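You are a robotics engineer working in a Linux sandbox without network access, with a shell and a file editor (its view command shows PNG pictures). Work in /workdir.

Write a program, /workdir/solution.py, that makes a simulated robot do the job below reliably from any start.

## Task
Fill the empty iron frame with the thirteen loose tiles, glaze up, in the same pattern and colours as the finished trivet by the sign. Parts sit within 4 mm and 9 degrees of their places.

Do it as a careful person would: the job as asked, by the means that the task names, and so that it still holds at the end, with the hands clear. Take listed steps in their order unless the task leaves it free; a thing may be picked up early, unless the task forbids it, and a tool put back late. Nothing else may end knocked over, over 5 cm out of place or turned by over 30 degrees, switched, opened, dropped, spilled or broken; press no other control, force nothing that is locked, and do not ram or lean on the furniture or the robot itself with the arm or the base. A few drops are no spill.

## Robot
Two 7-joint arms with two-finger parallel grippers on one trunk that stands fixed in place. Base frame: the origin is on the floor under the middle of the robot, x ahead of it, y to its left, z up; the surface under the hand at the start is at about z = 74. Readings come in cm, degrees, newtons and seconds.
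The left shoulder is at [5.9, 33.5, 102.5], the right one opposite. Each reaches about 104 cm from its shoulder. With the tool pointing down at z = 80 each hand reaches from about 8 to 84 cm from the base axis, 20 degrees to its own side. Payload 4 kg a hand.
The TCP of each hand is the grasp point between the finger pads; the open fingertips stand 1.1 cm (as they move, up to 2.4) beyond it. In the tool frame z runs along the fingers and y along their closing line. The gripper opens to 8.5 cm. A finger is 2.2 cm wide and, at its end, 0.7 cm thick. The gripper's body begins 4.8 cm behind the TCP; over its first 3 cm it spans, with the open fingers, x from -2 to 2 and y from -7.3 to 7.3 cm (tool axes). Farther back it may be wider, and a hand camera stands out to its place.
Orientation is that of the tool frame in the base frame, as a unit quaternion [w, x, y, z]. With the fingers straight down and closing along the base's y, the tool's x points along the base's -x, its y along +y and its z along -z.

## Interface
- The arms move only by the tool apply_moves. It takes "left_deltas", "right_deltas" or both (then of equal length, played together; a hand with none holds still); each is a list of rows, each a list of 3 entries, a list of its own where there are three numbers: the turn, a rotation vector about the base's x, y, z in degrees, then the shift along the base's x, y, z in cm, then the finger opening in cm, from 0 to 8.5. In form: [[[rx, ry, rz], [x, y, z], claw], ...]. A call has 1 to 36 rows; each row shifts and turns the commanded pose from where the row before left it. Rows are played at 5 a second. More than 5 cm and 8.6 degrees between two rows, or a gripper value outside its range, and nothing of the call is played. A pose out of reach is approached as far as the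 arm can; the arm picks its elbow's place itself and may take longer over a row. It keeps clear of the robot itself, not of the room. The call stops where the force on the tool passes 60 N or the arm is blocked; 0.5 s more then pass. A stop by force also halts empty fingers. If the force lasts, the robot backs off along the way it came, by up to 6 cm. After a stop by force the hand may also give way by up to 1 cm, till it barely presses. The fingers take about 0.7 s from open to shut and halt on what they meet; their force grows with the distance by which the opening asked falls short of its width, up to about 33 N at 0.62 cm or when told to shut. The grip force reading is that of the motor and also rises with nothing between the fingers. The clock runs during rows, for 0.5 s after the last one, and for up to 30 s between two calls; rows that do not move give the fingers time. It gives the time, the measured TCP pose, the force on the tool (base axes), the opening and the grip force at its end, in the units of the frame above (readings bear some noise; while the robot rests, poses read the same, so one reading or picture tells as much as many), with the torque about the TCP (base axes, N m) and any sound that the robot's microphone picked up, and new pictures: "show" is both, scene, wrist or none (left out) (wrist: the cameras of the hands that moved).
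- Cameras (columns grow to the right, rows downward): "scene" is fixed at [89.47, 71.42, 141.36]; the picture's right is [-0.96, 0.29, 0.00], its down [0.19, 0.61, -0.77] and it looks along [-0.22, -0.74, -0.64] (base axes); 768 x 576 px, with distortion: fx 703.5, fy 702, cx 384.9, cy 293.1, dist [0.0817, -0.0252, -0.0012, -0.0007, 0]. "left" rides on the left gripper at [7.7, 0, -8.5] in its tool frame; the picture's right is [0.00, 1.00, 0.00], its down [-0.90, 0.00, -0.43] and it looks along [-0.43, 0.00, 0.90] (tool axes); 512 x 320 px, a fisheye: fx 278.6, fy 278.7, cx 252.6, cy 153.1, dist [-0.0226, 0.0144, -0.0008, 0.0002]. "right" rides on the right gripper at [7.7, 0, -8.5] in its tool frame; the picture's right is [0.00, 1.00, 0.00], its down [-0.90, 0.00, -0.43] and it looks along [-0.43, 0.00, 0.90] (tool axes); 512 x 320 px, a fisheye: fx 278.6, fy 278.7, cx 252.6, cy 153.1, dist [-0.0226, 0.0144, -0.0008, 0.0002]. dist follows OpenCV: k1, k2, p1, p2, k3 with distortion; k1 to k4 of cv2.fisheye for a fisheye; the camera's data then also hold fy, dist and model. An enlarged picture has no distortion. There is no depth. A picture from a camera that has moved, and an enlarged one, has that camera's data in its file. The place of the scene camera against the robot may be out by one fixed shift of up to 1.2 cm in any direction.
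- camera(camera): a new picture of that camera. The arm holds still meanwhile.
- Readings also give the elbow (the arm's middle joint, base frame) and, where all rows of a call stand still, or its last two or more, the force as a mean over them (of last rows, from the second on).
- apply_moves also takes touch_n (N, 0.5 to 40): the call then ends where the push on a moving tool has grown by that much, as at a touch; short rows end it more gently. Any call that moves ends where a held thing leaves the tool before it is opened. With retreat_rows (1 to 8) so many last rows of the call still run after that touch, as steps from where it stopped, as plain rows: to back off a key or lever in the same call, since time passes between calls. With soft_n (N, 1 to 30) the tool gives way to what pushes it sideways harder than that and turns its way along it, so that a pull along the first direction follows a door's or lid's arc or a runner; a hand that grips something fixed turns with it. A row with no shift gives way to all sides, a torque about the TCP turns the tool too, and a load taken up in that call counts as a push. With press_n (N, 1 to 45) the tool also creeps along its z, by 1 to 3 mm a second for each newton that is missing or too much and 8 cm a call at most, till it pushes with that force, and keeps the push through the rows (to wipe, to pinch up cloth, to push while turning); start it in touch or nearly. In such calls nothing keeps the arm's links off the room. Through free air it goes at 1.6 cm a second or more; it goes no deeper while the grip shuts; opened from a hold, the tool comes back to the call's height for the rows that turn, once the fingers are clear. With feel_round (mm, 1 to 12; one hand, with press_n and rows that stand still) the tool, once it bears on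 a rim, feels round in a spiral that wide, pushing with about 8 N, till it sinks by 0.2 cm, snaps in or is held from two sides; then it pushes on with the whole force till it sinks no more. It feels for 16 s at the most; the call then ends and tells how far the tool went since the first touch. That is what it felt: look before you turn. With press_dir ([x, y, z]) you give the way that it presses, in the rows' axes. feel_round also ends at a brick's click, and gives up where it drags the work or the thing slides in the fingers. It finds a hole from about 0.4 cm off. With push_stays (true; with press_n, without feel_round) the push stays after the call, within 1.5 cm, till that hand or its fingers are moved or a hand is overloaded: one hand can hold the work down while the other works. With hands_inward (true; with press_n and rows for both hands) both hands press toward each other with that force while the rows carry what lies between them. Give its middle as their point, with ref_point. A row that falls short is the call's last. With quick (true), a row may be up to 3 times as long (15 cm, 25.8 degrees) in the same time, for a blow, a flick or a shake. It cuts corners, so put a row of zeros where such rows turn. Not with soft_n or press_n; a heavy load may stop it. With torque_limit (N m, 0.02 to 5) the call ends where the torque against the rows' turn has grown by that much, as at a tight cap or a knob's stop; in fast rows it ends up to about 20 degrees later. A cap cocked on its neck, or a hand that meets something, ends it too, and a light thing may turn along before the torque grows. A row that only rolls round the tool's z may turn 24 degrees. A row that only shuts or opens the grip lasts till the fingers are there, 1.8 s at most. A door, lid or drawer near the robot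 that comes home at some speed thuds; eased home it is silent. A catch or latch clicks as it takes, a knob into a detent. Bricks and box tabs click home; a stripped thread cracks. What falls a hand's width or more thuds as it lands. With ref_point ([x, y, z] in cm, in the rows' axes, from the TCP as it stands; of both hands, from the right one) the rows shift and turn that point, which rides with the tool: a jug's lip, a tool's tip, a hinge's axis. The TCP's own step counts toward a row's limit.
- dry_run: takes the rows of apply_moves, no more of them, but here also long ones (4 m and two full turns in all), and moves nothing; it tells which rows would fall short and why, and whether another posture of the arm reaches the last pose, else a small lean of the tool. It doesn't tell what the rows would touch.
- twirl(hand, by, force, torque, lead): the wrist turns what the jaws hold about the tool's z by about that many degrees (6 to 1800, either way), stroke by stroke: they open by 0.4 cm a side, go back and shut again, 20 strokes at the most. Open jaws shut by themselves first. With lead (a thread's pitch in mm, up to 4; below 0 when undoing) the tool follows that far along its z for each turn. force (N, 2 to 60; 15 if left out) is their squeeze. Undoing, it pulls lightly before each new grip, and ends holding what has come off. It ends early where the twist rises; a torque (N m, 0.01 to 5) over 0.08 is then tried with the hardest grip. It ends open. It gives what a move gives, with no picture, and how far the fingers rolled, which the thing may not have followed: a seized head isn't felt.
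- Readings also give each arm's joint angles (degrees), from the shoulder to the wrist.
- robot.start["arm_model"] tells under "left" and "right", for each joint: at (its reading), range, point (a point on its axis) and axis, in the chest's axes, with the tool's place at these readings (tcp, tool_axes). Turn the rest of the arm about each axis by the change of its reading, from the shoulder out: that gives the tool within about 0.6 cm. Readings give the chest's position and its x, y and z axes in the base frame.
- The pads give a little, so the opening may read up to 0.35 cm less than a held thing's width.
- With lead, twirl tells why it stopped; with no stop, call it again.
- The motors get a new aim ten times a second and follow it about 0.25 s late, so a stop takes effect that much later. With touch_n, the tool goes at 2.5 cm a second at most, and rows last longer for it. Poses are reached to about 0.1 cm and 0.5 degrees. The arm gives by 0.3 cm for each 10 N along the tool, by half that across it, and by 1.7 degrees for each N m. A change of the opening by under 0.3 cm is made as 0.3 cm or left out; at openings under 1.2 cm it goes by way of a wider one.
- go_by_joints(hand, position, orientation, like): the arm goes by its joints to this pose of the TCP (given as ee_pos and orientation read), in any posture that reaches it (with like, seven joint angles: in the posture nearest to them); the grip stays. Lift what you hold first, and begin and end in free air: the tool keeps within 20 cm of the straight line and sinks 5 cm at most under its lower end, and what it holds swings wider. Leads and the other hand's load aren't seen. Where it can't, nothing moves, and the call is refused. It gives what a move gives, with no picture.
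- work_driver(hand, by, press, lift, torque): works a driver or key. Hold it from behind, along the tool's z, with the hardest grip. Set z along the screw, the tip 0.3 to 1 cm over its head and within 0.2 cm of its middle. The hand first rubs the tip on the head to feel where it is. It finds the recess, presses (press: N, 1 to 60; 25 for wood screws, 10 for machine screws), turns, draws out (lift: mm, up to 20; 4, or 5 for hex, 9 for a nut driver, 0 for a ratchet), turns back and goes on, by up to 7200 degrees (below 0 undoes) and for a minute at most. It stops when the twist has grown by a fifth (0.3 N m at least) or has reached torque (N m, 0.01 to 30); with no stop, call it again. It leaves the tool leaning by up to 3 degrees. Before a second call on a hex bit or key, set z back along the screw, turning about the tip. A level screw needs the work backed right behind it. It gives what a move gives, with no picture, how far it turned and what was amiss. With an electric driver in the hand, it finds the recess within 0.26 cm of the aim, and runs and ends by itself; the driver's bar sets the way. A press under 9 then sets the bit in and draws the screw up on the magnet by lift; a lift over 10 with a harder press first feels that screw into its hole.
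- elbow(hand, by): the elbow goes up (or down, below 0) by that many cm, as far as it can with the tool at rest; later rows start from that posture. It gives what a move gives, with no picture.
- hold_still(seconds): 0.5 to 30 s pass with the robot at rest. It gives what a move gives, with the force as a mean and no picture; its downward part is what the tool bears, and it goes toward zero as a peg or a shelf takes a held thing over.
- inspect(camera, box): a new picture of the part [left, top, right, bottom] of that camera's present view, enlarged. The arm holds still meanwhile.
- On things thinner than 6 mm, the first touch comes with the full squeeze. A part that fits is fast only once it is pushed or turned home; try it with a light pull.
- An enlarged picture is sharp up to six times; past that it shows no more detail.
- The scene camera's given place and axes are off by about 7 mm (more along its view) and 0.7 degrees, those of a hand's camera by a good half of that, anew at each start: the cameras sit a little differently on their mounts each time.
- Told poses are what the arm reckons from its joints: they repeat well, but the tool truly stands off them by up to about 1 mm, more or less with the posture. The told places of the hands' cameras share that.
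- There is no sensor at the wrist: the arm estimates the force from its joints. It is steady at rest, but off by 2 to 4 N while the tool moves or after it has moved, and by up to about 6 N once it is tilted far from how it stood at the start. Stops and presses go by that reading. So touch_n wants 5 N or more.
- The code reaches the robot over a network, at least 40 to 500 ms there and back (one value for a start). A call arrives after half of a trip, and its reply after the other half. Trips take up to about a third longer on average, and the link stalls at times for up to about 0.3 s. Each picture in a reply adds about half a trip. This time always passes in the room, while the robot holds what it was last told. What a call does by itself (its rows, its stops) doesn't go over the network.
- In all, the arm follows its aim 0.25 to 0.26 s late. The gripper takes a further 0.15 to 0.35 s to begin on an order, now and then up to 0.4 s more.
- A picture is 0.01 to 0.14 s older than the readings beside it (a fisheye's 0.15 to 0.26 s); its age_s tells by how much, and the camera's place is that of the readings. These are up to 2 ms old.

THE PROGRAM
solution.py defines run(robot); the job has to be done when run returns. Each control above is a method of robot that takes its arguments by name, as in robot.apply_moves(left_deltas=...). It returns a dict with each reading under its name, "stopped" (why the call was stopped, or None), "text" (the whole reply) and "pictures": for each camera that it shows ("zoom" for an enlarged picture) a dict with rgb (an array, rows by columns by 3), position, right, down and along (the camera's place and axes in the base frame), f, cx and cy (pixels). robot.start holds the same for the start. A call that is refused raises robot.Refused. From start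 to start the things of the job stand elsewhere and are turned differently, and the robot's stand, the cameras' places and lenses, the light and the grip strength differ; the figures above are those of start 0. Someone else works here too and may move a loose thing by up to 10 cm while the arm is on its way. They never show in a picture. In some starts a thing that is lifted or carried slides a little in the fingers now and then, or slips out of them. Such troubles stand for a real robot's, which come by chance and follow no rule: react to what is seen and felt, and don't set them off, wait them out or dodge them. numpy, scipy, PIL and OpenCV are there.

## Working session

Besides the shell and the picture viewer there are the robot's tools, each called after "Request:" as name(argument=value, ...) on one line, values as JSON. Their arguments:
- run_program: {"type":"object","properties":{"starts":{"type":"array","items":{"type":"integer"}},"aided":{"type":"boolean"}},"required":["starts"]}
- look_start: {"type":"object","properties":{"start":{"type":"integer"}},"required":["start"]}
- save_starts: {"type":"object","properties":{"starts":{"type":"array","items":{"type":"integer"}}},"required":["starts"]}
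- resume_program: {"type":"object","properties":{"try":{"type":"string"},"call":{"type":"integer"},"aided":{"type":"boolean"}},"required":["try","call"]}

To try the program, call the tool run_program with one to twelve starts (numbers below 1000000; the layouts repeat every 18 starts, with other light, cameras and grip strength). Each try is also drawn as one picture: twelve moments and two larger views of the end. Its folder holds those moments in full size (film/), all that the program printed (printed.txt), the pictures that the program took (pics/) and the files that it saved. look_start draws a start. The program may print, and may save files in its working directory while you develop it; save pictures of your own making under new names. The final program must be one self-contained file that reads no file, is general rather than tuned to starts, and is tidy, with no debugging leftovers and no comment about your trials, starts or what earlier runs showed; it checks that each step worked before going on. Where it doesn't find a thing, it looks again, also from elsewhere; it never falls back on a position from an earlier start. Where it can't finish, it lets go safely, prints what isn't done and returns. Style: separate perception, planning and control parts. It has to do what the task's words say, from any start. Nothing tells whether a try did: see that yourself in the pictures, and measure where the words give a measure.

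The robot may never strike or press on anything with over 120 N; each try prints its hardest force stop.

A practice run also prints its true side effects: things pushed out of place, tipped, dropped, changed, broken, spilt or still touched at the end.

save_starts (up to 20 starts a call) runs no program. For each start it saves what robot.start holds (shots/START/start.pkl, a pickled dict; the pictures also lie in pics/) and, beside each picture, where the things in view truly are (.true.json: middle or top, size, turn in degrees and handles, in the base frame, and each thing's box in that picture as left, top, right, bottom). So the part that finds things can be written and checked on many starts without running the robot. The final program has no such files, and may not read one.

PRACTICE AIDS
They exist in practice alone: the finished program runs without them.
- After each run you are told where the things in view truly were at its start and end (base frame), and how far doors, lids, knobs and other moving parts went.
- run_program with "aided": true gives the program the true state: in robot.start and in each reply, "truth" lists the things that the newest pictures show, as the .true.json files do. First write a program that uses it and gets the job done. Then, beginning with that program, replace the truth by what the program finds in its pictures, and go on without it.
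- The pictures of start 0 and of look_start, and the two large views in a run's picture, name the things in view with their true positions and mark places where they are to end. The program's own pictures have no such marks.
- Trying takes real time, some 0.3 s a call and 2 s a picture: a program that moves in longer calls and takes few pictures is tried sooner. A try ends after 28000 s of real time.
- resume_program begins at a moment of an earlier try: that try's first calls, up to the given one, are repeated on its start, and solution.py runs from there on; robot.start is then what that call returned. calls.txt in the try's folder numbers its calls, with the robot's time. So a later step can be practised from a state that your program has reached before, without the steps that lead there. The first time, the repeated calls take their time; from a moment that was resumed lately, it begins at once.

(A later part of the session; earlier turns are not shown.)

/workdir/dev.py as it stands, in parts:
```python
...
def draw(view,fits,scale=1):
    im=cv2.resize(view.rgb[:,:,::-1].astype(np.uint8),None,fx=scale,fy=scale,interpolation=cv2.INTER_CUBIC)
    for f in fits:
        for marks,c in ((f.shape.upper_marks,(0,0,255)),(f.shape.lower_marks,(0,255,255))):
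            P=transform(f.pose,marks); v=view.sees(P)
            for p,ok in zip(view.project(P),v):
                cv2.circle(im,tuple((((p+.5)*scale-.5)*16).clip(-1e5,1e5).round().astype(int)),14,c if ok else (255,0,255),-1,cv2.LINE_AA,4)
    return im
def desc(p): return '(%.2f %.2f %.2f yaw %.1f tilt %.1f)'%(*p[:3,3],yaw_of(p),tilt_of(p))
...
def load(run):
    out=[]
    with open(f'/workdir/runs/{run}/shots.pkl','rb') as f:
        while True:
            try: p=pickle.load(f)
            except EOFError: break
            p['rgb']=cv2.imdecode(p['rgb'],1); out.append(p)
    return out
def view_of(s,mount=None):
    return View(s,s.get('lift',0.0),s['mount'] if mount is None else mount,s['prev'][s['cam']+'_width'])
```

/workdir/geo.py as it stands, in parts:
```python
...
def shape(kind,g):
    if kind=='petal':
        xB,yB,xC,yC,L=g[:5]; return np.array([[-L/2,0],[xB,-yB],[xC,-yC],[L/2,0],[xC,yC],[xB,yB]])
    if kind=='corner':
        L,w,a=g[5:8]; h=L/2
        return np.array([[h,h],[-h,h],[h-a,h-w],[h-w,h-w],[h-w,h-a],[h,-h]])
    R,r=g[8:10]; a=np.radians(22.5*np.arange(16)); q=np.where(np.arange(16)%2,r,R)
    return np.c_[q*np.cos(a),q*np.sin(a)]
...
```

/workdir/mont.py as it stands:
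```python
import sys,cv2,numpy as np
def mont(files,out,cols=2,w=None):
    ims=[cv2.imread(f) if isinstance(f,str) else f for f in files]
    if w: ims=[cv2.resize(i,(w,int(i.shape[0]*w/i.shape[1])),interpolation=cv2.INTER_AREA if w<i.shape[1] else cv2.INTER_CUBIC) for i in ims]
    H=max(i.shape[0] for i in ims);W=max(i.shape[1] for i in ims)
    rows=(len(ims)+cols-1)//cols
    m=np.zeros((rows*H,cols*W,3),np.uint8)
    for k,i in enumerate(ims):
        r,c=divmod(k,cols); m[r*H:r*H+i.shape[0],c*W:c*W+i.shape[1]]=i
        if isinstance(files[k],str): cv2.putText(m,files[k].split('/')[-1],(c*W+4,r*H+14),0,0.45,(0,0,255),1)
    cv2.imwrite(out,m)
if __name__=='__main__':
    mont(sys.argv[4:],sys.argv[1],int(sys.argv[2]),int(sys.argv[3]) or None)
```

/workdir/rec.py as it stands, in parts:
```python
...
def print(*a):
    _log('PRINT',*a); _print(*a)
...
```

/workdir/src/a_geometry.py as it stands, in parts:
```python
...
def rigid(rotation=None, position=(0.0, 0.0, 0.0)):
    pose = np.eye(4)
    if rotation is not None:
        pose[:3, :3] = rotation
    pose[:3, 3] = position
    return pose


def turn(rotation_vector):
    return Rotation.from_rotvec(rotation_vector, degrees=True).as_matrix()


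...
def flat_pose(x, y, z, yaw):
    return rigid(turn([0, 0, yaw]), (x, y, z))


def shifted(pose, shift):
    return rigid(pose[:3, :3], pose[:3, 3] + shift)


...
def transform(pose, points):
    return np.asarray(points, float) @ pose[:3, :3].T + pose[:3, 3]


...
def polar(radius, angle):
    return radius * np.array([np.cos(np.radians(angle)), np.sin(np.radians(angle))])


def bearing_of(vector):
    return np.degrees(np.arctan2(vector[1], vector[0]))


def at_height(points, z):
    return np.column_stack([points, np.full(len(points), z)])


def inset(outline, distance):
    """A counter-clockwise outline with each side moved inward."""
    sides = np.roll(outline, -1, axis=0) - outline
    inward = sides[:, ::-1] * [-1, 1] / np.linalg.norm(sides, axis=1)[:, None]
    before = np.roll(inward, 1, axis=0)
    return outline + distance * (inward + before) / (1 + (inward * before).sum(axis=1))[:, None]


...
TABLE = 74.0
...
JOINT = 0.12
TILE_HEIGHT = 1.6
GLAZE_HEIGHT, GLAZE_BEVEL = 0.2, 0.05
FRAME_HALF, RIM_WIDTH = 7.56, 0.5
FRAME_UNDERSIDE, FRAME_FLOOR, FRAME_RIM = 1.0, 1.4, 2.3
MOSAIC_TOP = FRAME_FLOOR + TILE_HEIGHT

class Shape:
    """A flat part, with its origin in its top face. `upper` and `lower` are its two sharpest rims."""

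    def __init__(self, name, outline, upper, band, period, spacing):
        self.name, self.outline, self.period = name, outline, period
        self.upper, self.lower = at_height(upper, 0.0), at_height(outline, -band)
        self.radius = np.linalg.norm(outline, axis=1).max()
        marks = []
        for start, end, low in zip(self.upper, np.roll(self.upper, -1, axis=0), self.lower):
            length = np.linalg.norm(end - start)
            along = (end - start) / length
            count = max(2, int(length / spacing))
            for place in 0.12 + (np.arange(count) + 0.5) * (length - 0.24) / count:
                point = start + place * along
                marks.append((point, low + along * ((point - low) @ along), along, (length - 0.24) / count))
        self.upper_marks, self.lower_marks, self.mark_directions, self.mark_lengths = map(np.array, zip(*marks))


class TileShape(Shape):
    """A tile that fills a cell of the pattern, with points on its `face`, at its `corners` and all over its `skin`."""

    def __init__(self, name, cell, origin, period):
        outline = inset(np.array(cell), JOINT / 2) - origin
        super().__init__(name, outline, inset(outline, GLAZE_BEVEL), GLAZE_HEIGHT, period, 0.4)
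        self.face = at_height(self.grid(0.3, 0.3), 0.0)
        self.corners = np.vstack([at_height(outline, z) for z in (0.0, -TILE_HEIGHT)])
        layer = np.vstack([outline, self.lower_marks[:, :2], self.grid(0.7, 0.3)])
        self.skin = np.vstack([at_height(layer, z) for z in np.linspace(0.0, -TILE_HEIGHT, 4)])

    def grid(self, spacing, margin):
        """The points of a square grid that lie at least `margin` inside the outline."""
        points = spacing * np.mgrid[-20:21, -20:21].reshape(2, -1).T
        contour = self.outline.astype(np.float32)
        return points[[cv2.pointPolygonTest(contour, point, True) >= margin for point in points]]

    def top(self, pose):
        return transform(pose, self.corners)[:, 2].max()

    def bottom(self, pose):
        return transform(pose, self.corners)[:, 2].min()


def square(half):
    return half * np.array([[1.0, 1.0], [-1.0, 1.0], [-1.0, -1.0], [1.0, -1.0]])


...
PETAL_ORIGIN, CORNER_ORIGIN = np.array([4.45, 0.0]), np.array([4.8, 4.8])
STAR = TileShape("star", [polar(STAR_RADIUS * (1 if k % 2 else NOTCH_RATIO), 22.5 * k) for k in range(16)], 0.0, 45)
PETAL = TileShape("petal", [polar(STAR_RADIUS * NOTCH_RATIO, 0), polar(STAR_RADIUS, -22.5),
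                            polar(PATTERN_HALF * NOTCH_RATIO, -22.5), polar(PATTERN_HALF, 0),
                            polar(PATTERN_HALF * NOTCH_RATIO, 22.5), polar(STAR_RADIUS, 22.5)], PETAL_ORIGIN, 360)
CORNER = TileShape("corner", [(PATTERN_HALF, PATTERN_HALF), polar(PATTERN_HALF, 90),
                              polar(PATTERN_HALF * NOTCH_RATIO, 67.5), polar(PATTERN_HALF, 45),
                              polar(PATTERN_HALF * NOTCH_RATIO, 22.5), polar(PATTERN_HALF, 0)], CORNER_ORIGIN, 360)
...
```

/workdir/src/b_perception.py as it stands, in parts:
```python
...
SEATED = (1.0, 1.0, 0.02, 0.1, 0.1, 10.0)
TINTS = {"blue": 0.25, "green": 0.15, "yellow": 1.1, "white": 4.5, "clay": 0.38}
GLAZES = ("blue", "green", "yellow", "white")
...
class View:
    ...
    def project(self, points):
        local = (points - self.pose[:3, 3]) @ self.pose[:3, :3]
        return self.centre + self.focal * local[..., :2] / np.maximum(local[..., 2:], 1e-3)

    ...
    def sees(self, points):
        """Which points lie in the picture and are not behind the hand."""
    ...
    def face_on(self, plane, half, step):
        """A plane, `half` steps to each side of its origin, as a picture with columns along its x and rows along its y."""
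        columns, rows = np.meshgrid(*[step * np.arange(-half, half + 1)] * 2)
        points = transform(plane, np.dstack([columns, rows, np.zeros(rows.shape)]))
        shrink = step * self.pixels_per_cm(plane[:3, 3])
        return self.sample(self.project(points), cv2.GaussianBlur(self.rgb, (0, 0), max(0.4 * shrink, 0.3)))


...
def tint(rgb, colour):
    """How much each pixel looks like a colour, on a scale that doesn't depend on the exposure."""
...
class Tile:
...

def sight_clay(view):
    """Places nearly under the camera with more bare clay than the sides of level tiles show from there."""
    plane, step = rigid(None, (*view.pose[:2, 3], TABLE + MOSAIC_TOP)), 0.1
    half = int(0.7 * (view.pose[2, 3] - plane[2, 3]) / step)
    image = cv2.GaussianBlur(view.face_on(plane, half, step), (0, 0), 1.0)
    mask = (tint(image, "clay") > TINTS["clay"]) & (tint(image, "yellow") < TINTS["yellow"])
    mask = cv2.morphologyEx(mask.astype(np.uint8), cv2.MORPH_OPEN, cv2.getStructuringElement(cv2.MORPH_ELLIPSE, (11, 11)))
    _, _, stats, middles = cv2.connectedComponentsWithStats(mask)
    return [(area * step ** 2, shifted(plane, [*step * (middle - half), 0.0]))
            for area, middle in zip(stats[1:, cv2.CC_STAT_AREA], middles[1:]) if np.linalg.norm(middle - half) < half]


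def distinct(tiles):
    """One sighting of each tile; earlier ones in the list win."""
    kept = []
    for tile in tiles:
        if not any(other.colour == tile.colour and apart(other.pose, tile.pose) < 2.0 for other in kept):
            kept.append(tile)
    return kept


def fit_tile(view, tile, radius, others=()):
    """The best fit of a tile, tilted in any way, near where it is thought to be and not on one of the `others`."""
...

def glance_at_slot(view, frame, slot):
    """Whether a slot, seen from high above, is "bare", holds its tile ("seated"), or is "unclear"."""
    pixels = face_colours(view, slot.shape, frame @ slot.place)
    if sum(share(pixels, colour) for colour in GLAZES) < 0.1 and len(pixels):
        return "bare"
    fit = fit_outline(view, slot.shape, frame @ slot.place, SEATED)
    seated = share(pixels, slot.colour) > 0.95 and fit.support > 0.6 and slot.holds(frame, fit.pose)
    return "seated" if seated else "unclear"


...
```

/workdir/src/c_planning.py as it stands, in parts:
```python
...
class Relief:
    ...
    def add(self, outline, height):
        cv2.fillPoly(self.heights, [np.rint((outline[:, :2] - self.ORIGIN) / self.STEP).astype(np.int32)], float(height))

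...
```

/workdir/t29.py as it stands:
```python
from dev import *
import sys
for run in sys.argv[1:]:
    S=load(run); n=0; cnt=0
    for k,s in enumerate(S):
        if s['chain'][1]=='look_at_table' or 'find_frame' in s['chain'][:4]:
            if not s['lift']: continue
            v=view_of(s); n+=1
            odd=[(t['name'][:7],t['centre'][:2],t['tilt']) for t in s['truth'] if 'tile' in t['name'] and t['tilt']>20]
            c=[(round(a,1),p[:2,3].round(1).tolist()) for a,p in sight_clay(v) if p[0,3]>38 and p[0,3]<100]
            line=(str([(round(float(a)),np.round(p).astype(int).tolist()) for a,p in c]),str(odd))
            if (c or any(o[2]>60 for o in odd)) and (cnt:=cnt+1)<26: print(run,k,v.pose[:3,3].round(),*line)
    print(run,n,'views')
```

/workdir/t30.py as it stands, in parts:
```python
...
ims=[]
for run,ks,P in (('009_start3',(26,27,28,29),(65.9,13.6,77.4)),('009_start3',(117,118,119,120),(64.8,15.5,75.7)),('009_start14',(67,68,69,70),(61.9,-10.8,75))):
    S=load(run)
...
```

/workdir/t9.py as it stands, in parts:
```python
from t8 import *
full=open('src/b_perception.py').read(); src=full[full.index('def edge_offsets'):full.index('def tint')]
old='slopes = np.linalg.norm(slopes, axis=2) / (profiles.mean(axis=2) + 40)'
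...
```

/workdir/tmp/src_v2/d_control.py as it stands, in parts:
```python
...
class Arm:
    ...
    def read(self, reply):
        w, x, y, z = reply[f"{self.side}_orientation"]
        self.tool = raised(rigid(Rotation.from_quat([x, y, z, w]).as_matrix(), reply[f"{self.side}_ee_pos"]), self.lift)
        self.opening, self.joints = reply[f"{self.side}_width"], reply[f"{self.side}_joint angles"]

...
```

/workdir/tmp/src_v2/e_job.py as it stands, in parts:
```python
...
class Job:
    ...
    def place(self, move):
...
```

View /workdir/tmp/m.png

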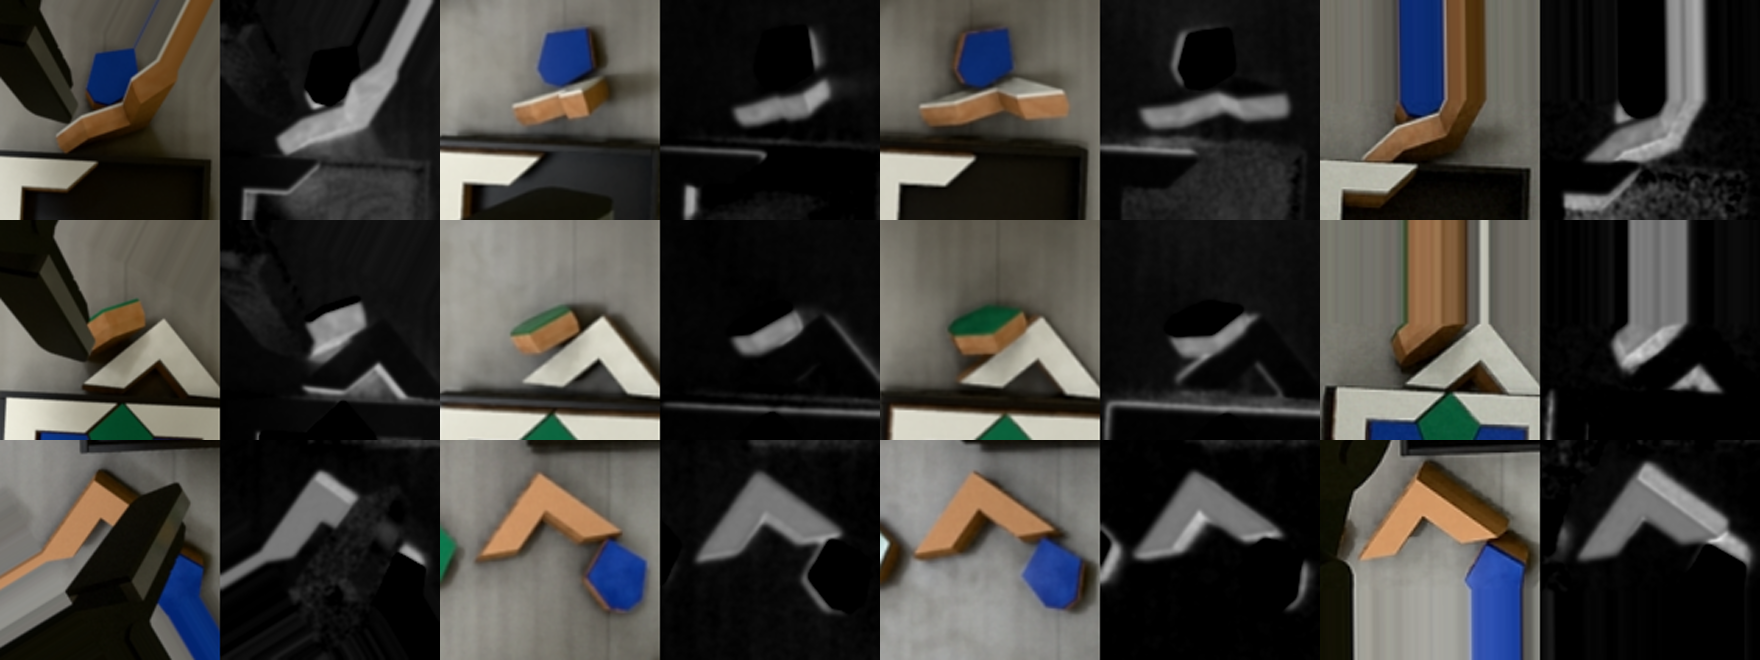

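```bash
cd /workdir && python3 - <<'EOF'
p='src/b_perception.py'; s=open(p).read()
s=s.replace('"clay": 0.38','"clay": 0.22')
old=s[s.index('def sight_clay('):s.index('def distinct(')]
new='''def sight_clay(view):
    """Patches nearly under the camera, as (area, place), that show more bare clay than a level tile's sides can."""
    plane, step = rigid(None, (*view.pose[:2, 3], TABLE + MOSAIC_TOP)), 0.1
    half = int(0.7 * (view.pose[2, 3] - plane[2, 3]) / step)
    image = cv2.GaussianBlur(view.face_on(plane, half, step), (0, 0), 1.0)
    mask = (tint(image, "clay") > TINTS["clay"]) & (tint(image, "yellow") < 0.7) & (image[..., 0] > 0.6 * np.median(image))
    mask = cv2.morphologyEx(mask.astype(np.uint8), cv2.MORPH_OPEN, cv2.getStructuringElement(cv2.MORPH_ELLIPSE, (11, 11)))
    _, _, stats, middles = cv2.connectedComponentsWithStats(mask)
    patches = [(area * step ** 2, shifted(plane, [*step * (middle - half), 0.0]))
               for area, middle in zip(stats[1:, cv2.CC_STAT_AREA], middles[1:]) if np.linalg.norm(middle - half) < half]
    return [(area, place) for area, place in patches if view.sees(place[None, :3, 3])[0]]


'''
s=s.replace(old,new)
open(p,'w').write(s)
EOF
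sed -i 's/cnt+1)<26/cnt+1)<22/' t29.py; python3 t29.py 009_start3 009_start14 009_start9 009_start7 008_start0 008_start1 008_start2 2>&1 | cut -c1-150 | sed 's/009_start//' | head -100
```

```text
3 26 [63.  4. 98.] [(5, [65, 12])] [('corner ', [65.9, 13.6], 90)]
3 27 [ 76.  20. 111.] [(5, [66, 14])] [('corner ', [65.9, 13.6], 90)]
3 28 [ 52.  20. 111.] [(11, [66, 14])] [('corner ', [65.9, 13.6], 90)]
3 29 [ 52. -17. 111.] [] [('corner ', [65.9, 13.6], 90)]
3 30 [ 76. -17. 111.] [] [('corner ', [65.9, 13.6], 90)]
3 35 [ 64. -34. 108.] [] [('corner ', [65.9, 13.6], 90)]
3 40 [ 38. -12. 108.] [] [('corner ', [65.9, 13.6], 90)]
3 41 [63.  2. 98.] [(7, [65, 13])] [('corner ', [65.9, 13.6], 90)]
3 42 [ 52. -17. 111.] [] [('corner ', [65.9, 13.6], 90)]
3 43 [ 76. -17. 111.] [] [('corner ', [65.9, 13.6], 90)]
3 44 [ 76.  20. 111.] [(6, [66, 14])] [('corner ', [65.9, 13.6], 90)]
3 45 [ 52.  20. 111.] [(11, [66, 14])] [('corner ', [65.9, 13.6], 90)]
3 57 [63.  2. 97.] [(3, [70, 11])] [('corner ', [67.0, 11.3], 37)]
3 117 [63.  4. 97.] [(4, [65, 15])] [('green p', [64.8, 15.5], 77)]
3 118 [ 76.  20. 111.] [(4, [65, 15])] [('green p', [64.8, 15.5], 77)]
3 119 [ 52.  20. 111.] [(2, [64, 15])] [('green p', [64.8, 15.5], 77)]
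3 120 [ 52. -17. 111.] [] [('green p', [64.8, 15.5], 77)]
3 121 [ 76. -17. 111.] [] [('green p', [64.8, 15.5], 77)]
3 124 [ 64. -34. 108.] [] [('green p', [64.8, 15.5], 77)]
3 125 [ 38. -12. 108.] [] [('green p', [64.8, 15.5], 77)]
3 126 [ 66.  -4. 112.] [(6, [65, 15])] [('green p', [64.8, 15.5], 77)]
3 112 views
14 67 [66.  2. 97.] [(10, [61, -8])] [('corner ', [61.9, -10.8], 180)]
14 68 [ 52. -17. 110.] [(18, [61, -9])] [('corner ', [61.9, -10.8], 180)]
14 69 [ 76. -17. 110.] [(16, [62, -9])] [('corner ', [61.9, -10.8], 180)]
14 70 [ 76.  20. 111.] [] [('corner ', [61.9, -10.8], 180)]
14 71 [ 52.  20. 111.] [] [('corner ', [61.9, -10.8], 180)]
14 76 [66.  2. 97.] [(10, [61, -8])] [('corner ', [61.9, -10.8], 180)]
14 77 [ 52. -17. 110.] [(18, [61, -9])] [('corner ', [61.9, -10.8], 180)]
14 78 [ 76. -17. 110.] [(16, [62, -9])] [('corner ', [61.9, -10.8], 180)]
14 79 [ 76.  20. 111.] [] [('corner ', [61.9, -10.8], 180)]
14 80 [ 52.  20. 111.] [] [('corner ', [61.9, -10.8], 180)]
14 84 [66.  2. 97.] [(10, [61, -8])] [('corner ', [61.9, -10.8], 180)]
14 85 [ 52. -17. 110.] [(18, [61, -9])] [('corner ', [61.9, -10.8], 180)]
14 86 [ 76. -17. 110.] [(16, [62, -9])] [('corner ', [61.9, -10.8], 180)]
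14 87 [ 76.  20. 111.] [] [('corner ', [61.9, -10.8], 180)]
14 88 [ 52.  20. 111.] [] [('corner ', [61.9, -10.8], 180)]
14 92 [66.  2. 97.] [(10, [61, -8])] [('corner ', [61.9, -10.8], 180)]
14 93 [ 52. -17. 110.] [(18, [61, -9])] [('corner ', [61.9, -10.8], 180)]
14 94 [ 76. -17. 111.] [(16, [62, -9])] [('corner ', [61.9, -10.8], 180)]
14 95 [ 76.  20. 111.] [] [('corner ', [61.9, -10.8], 180)]
14 96 [ 52.  20. 111.] [] [('corner ', [61.9, -10.8], 180)]
14 100 [66.  2. 97.] [(10, [61, -8])] [('corner ', [61.9, -10.8], 180)]
14 72 views
9 48 views
7 43 [ 52. -17. 111.] [(4, [68, 1]), (3, [64, 2])] [('corner ', [66.2, 0.8], 25)]
7 86 [64.  8. 98.] [(1, [77, 9])] [('corner ', [75.8, 10.8], 32)]
7 58 views
008_start0 3 views
008_start1 10 views
008_start2 10 views
```

```bash
cd /workdir && python3 - <<'EOF'
p='src/a_geometry.py'; s=open(p).read()
old=s[s.index('class Shape:'):s.index('def square(')]
new='''class Shape:
    """A flat part seen from one side, with its origin in that face. It shows two rims: the face's own (`upper`) and,
    `band` deeper, its full outline. Marks lie along both, and the points of `face` well inside."""

    def __init__(self, name, outline, upper, band, period, spacing=0.4):
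        self.name, self.outline, self.period = name, outline, period
        self.radius = np.linalg.norm(outline, axis=1).max()
        self.face = at_height(self.grid(0.3, 0.3), 0.0)
        marks, upper = [], at_height(upper, 0.0)
        for start, end, low in zip(upper, np.roll(upper, -1, axis=0), at_height(outline, -band)):
            length = np.linalg.norm(end - start)
            along = (end - start) / length
            count = max(2, int(length / spacing))
            for place in 0.12 + (np.arange(count) + 0.5) * (length - 0.24) / count:
                point = start + place * along
                marks.append((point, low + along * ((point - low) @ along), along, (length - 0.24) / count))
        self.upper_marks, self.lower_marks, self.mark_directions, self.mark_lengths = map(np.array, zip(*marks))

    def grid(self, spacing, margin):
        """The points of a square grid that lie at least `margin` inside the outline."""
        points = spacing * np.mgrid[-20:21, -20:21].reshape(2, -1).T
        contour = self.outline.astype(np.float32)
        return points[[cv2.pointPolygonTest(contour, point, True) >= margin for point in points]]


class TileShape(Shape):
    """The glazed side of a tile that fills a cell of the pattern. `flip` leads from there to its `underside`,
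    and back, by a half turn about its line of symmetry. The points of `skin` cover the whole tile."""

    def __init__(self, name, cell, origin, period):
        outline = inset(np.array(cell), JOINT / 2) - origin
        super().__init__(name, outline, inset(outline, GLAZE_BEVEL), GLAZE_HEIGHT, period)
        self.underside = Shape(name, outline, inset(outline, FOOT_TAPER), FOOT_HEIGHT, period)
        self.flip = rigid(turn([*polar(180, bearing_of(origin)), 0]), (0, 0, -TILE_HEIGHT))
        layer = np.vstack([outline, self.lower_marks[:, :2], self.grid(0.7, 0.3)])
        self.skin = np.vstack([at_height(layer, z) for z in np.linspace(0.0, -TILE_HEIGHT, 4)])

    def top(self, pose):
        return transform(pose, self.skin)[:, 2].max()

    def bottom(self, pose):
        return transform(pose, self.skin)[:, 2].min()


'''
s=s.replace(old,new)
s=s.replace('for k in range(16)], 0.0, 45)','for k in range(16)], (0, 0), 45)')
s=s.replace('GLAZE_HEIGHT, GLAZE_BEVEL = 0.2, 0.05\n','GLAZE_HEIGHT, GLAZE_BEVEL = 0.2, 0.05\nFOOT_HEIGHT, FOOT_TAPER = 0.8, 0.27\n')
open(p,'w').write(s)
p='src/b_perception.py'; s=open(p).read()
s=s.replace('''def glance_at_slot(''','''def fit_either_face(view, tile, radius, others):
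    """A tile that may stand on edge or lie face down, as the better of its two faces shows it; scored by that fit."""
    glaze = fit_tile(view, tile, radius, others)
    clay = fit_tile(view, Tile(tile.shape.underside, "clay", tile.pose), radius)
    return max((replace(tile, pose=pose, score=fit.support * min(fit.seen + 0.25, 1.0))
                for fit, pose in ((glaze, glaze.pose), (clay, clay.pose @ tile.shape.flip))), key=lambda found: found.score)


def glance_at_slot(''')
open(p,'w').write(s)
EOF
cat > t31.py <<'EOF'
from dev import *
ims=[]
for run,lo,hi,sh,col in (('009_start14',60,200,CORNER,'white'),('009_start3',26,46,CORNER,'white'),('009_start3',117,160,PETAL,'green')):
    S=load(run); n=0; seen=set()
    for k in range(lo,min(hi,len(S))):
        s=S[k]
        if s['chain'][1] not in('look_down','pick') or 'measure_frame' in s['chain']: continue
        odd=[t for t in s['truth'] if 'tile' in t['name'] and t['tilt']>60 and t['name'].split()[-2]==sh.name]
        if not odd: continue
        v=view_of(s); P=np.array(odd[0]['centre'])
        if not v.sees(P[None])[0] or np.abs(v.project(P)-v.centre).max()>130: continue
        key=tuple(np.round(v.pose[:3,3]/2))
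        if key in seen: continue
        seen.add(key); t0=time.time()
        tile=Tile(sh,col,rigid(None,[*P[:2],77.0]))
        g=fit_tile(v,tile,3.5); c=fit_tile(v,Tile(sh.underside,'clay',tile.pose),3.5)
        print(run,k,odd[0]['centre'],odd[0]['tilt'],'glaze %.2f/%.2f'%(g.support,g.seen),desc(g.pose),'clay %.2f/%.2f'%(c.support,c.seen),desc(c.pose),'%.1fs'%(time.time()-t0))
        ims.append(draw(v,[max((g,c),key=lambda f:f.support)])); n+=1
        if n>=4: break
mont(ims,'tmp/m.png',4,420)
EOF
python3 t31.py
```

```text
009_start14 73 [61.9, -10.8, 74.8] 180 glaze 0.47/1.00 (64.70 -7.64 77.64 yaw 3.5 tilt 5.5) clay 0.92/1.00 (61.44 -9.07 76.77 yaw 54.7 tilt 1.1) 13.3s
009_start14 107 [61.9, -10.8, 74.8] 180 glaze 0.54/0.79 (66.62 -7.10 75.15 yaw -7.4 tilt 15.3) clay 0.92/1.00 (61.39 -9.21 75.98 yaw 52.9 tilt 13.8) 12.8s
009_start14 112 [64.9, -0.1, 76.2] 180 glaze 0.00/0.00 (64.90 -0.10 77.00 yaw 0.0 tilt 0.0) clay 0.86/1.00 (63.95 -1.66 77.14 yaw -175.8 tilt 13.7) 12.4s
009_start14 168 [64.9, -0.1, 76.2] 180 glaze 0.41/0.59 (64.02 1.99 79.47 yaw 42.0 tilt 60.4) clay 0.32/0.38 (67.89 -1.37 78.06 yaw 22.8 tilt 1.1) 22.7s
009_start3 33 [65.9, 13.6, 77.4] 90 glaze 0.34/1.00 (62.92 10.53 78.36 yaw -124.5 tilt 44.1) clay 0.50/1.00 (65.90 14.69 77.31 yaw -154.1 tilt 62.8) 21.7s
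009_start3 39 [65.9, 13.6, 77.4] 90 glaze 0.56/0.74 (63.46 11.40 76.66 yaw -107.2 tilt 42.4) clay 0.62/1.00 (67.86 15.23 76.51 yaw -79.3 tilt 35.2) 24.9s
009_start3 151 [64.8, 15.5, 75.7] 77 glaze 0.69/0.46 (66.45 11.86 77.53 yaw -115.5 tilt 7.9) clay 0.67/1.00 (64.72 14.56 77.04 yaw -9.6 tilt 10.2) 7.9s
```

View /workdir/tmp/m.png

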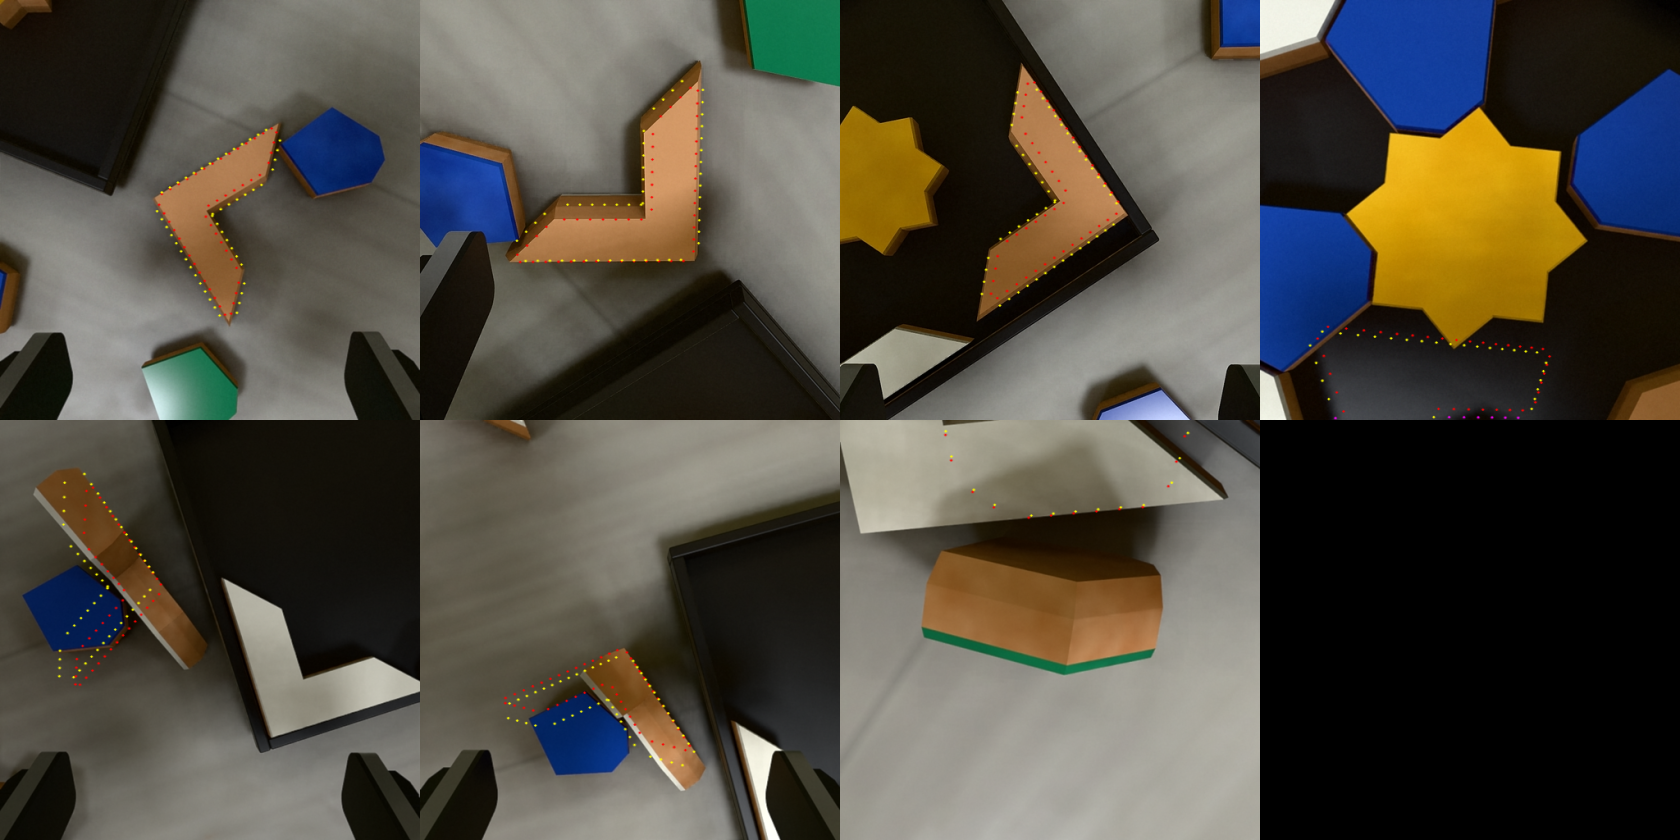

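```bash
cd /workdir && cat > t32.py <<'EOF'
from dev import *
S=load('009_start14')
for k,z in ((73,75.6),(107,75.6),(112,77.0)):
    v=view_of(S[k]); g={73:(61.44,-9.07,54.7),107:(61.39,-9.21,53),112:(63.95,-1.66,-175.8)}[k]
    for ins,band in ((0,.01),(0,1.4),(.1,.8),(.1,1.4),(.27,1.4),(.2,1.4)):
        sh=Shape('c',CORNER.outline,inset(CORNER.outline,ins),band,360)
        f=fit_tile(v,Tile(sh,'clay',flat_pose(g[0],g[1],z,g[2])),1.0)
        print(k,ins,band,'%.2f %.2f'%(f.support,f.strength),desc(f.pose))
S=load('009_start3')
ims=[cv2.resize(view_of(S[k]).rgb[:,:,::-1].astype(np.uint8),None,fx=1.5,fy=1.5,interpolation=cv2.INTER_CUBIC) for k in (33,)]+[cv2.resize(view_of(load('009_start14')[107]).rgb[:,:,::-1].astype(np.uint8),None,fx=1.5,fy=1.5,interpolation=cv2.INTER_CUBIC)]
mont(ims,'tmp/m.png',2)
EOF
python3 t32.py
```

```text
73 0 0.01 0.88 0.58 (61.68 -8.88 74.41 yaw 54.7 tilt 0.5)
73 0 1.4 0.90 0.58 (61.68 -8.88 74.41 yaw 54.7 tilt 1.1)
73 0.1 0.8 0.93 0.64 (61.64 -8.94 75.39 yaw 54.7 tilt 5.3)
73 0.1 1.4 0.88 0.60 (61.64 -8.92 75.45 yaw 54.7 tilt 7.0)
73 0.27 1.4 0.90 0.52 (61.49 -9.06 76.84 yaw 54.7 tilt 4.2)
73 0.2 1.4 0.87 0.59 (61.48 -9.04 76.22 yaw 54.7 tilt 2.7)
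107 0 0.01 0.95 0.56 (61.84 -8.83 74.60 yaw 52.7 tilt 18.3)
107 0 1.4 0.91 0.50 (61.83 -8.84 74.58 yaw 52.5 tilt 19.9)
107 0.1 0.8 0.91 0.57 (61.74 -8.88 75.46 yaw 54.9 tilt 1.8)
107 0.1 1.4 0.90 0.62 (61.76 -8.90 75.46 yaw 54.9 tilt 1.8)
107 0.27 1.4 0.92 0.58 (61.35 -9.22 76.00 yaw 52.8 tilt 15.2)
107 0.2 1.4 0.96 0.63 (61.46 -9.26 76.38 yaw 55.2 tilt 3.9)
112 0 0.01 0.88 0.67 (64.09 -1.61 76.37 yaw -175.8 tilt 17.9)
112 0 1.4 0.79 0.50 (64.10 -1.72 74.95 yaw -176.2 tilt 29.3)
112 0.1 0.8 0.88 0.63 (63.95 -1.46 76.83 yaw -175.9 tilt 5.6)
112 0.1 1.4 0.91 0.63 (63.94 -1.45 76.82 yaw -175.9 tilt 4.3)
112 0.27 1.4 0.86 0.46 (63.90 -1.42 78.12 yaw -175.8 tilt 8.3)
112 0.2 1.4 0.87 0.57 (63.89 -1.46 77.91 yaw -175.7 tilt 13.9)
```

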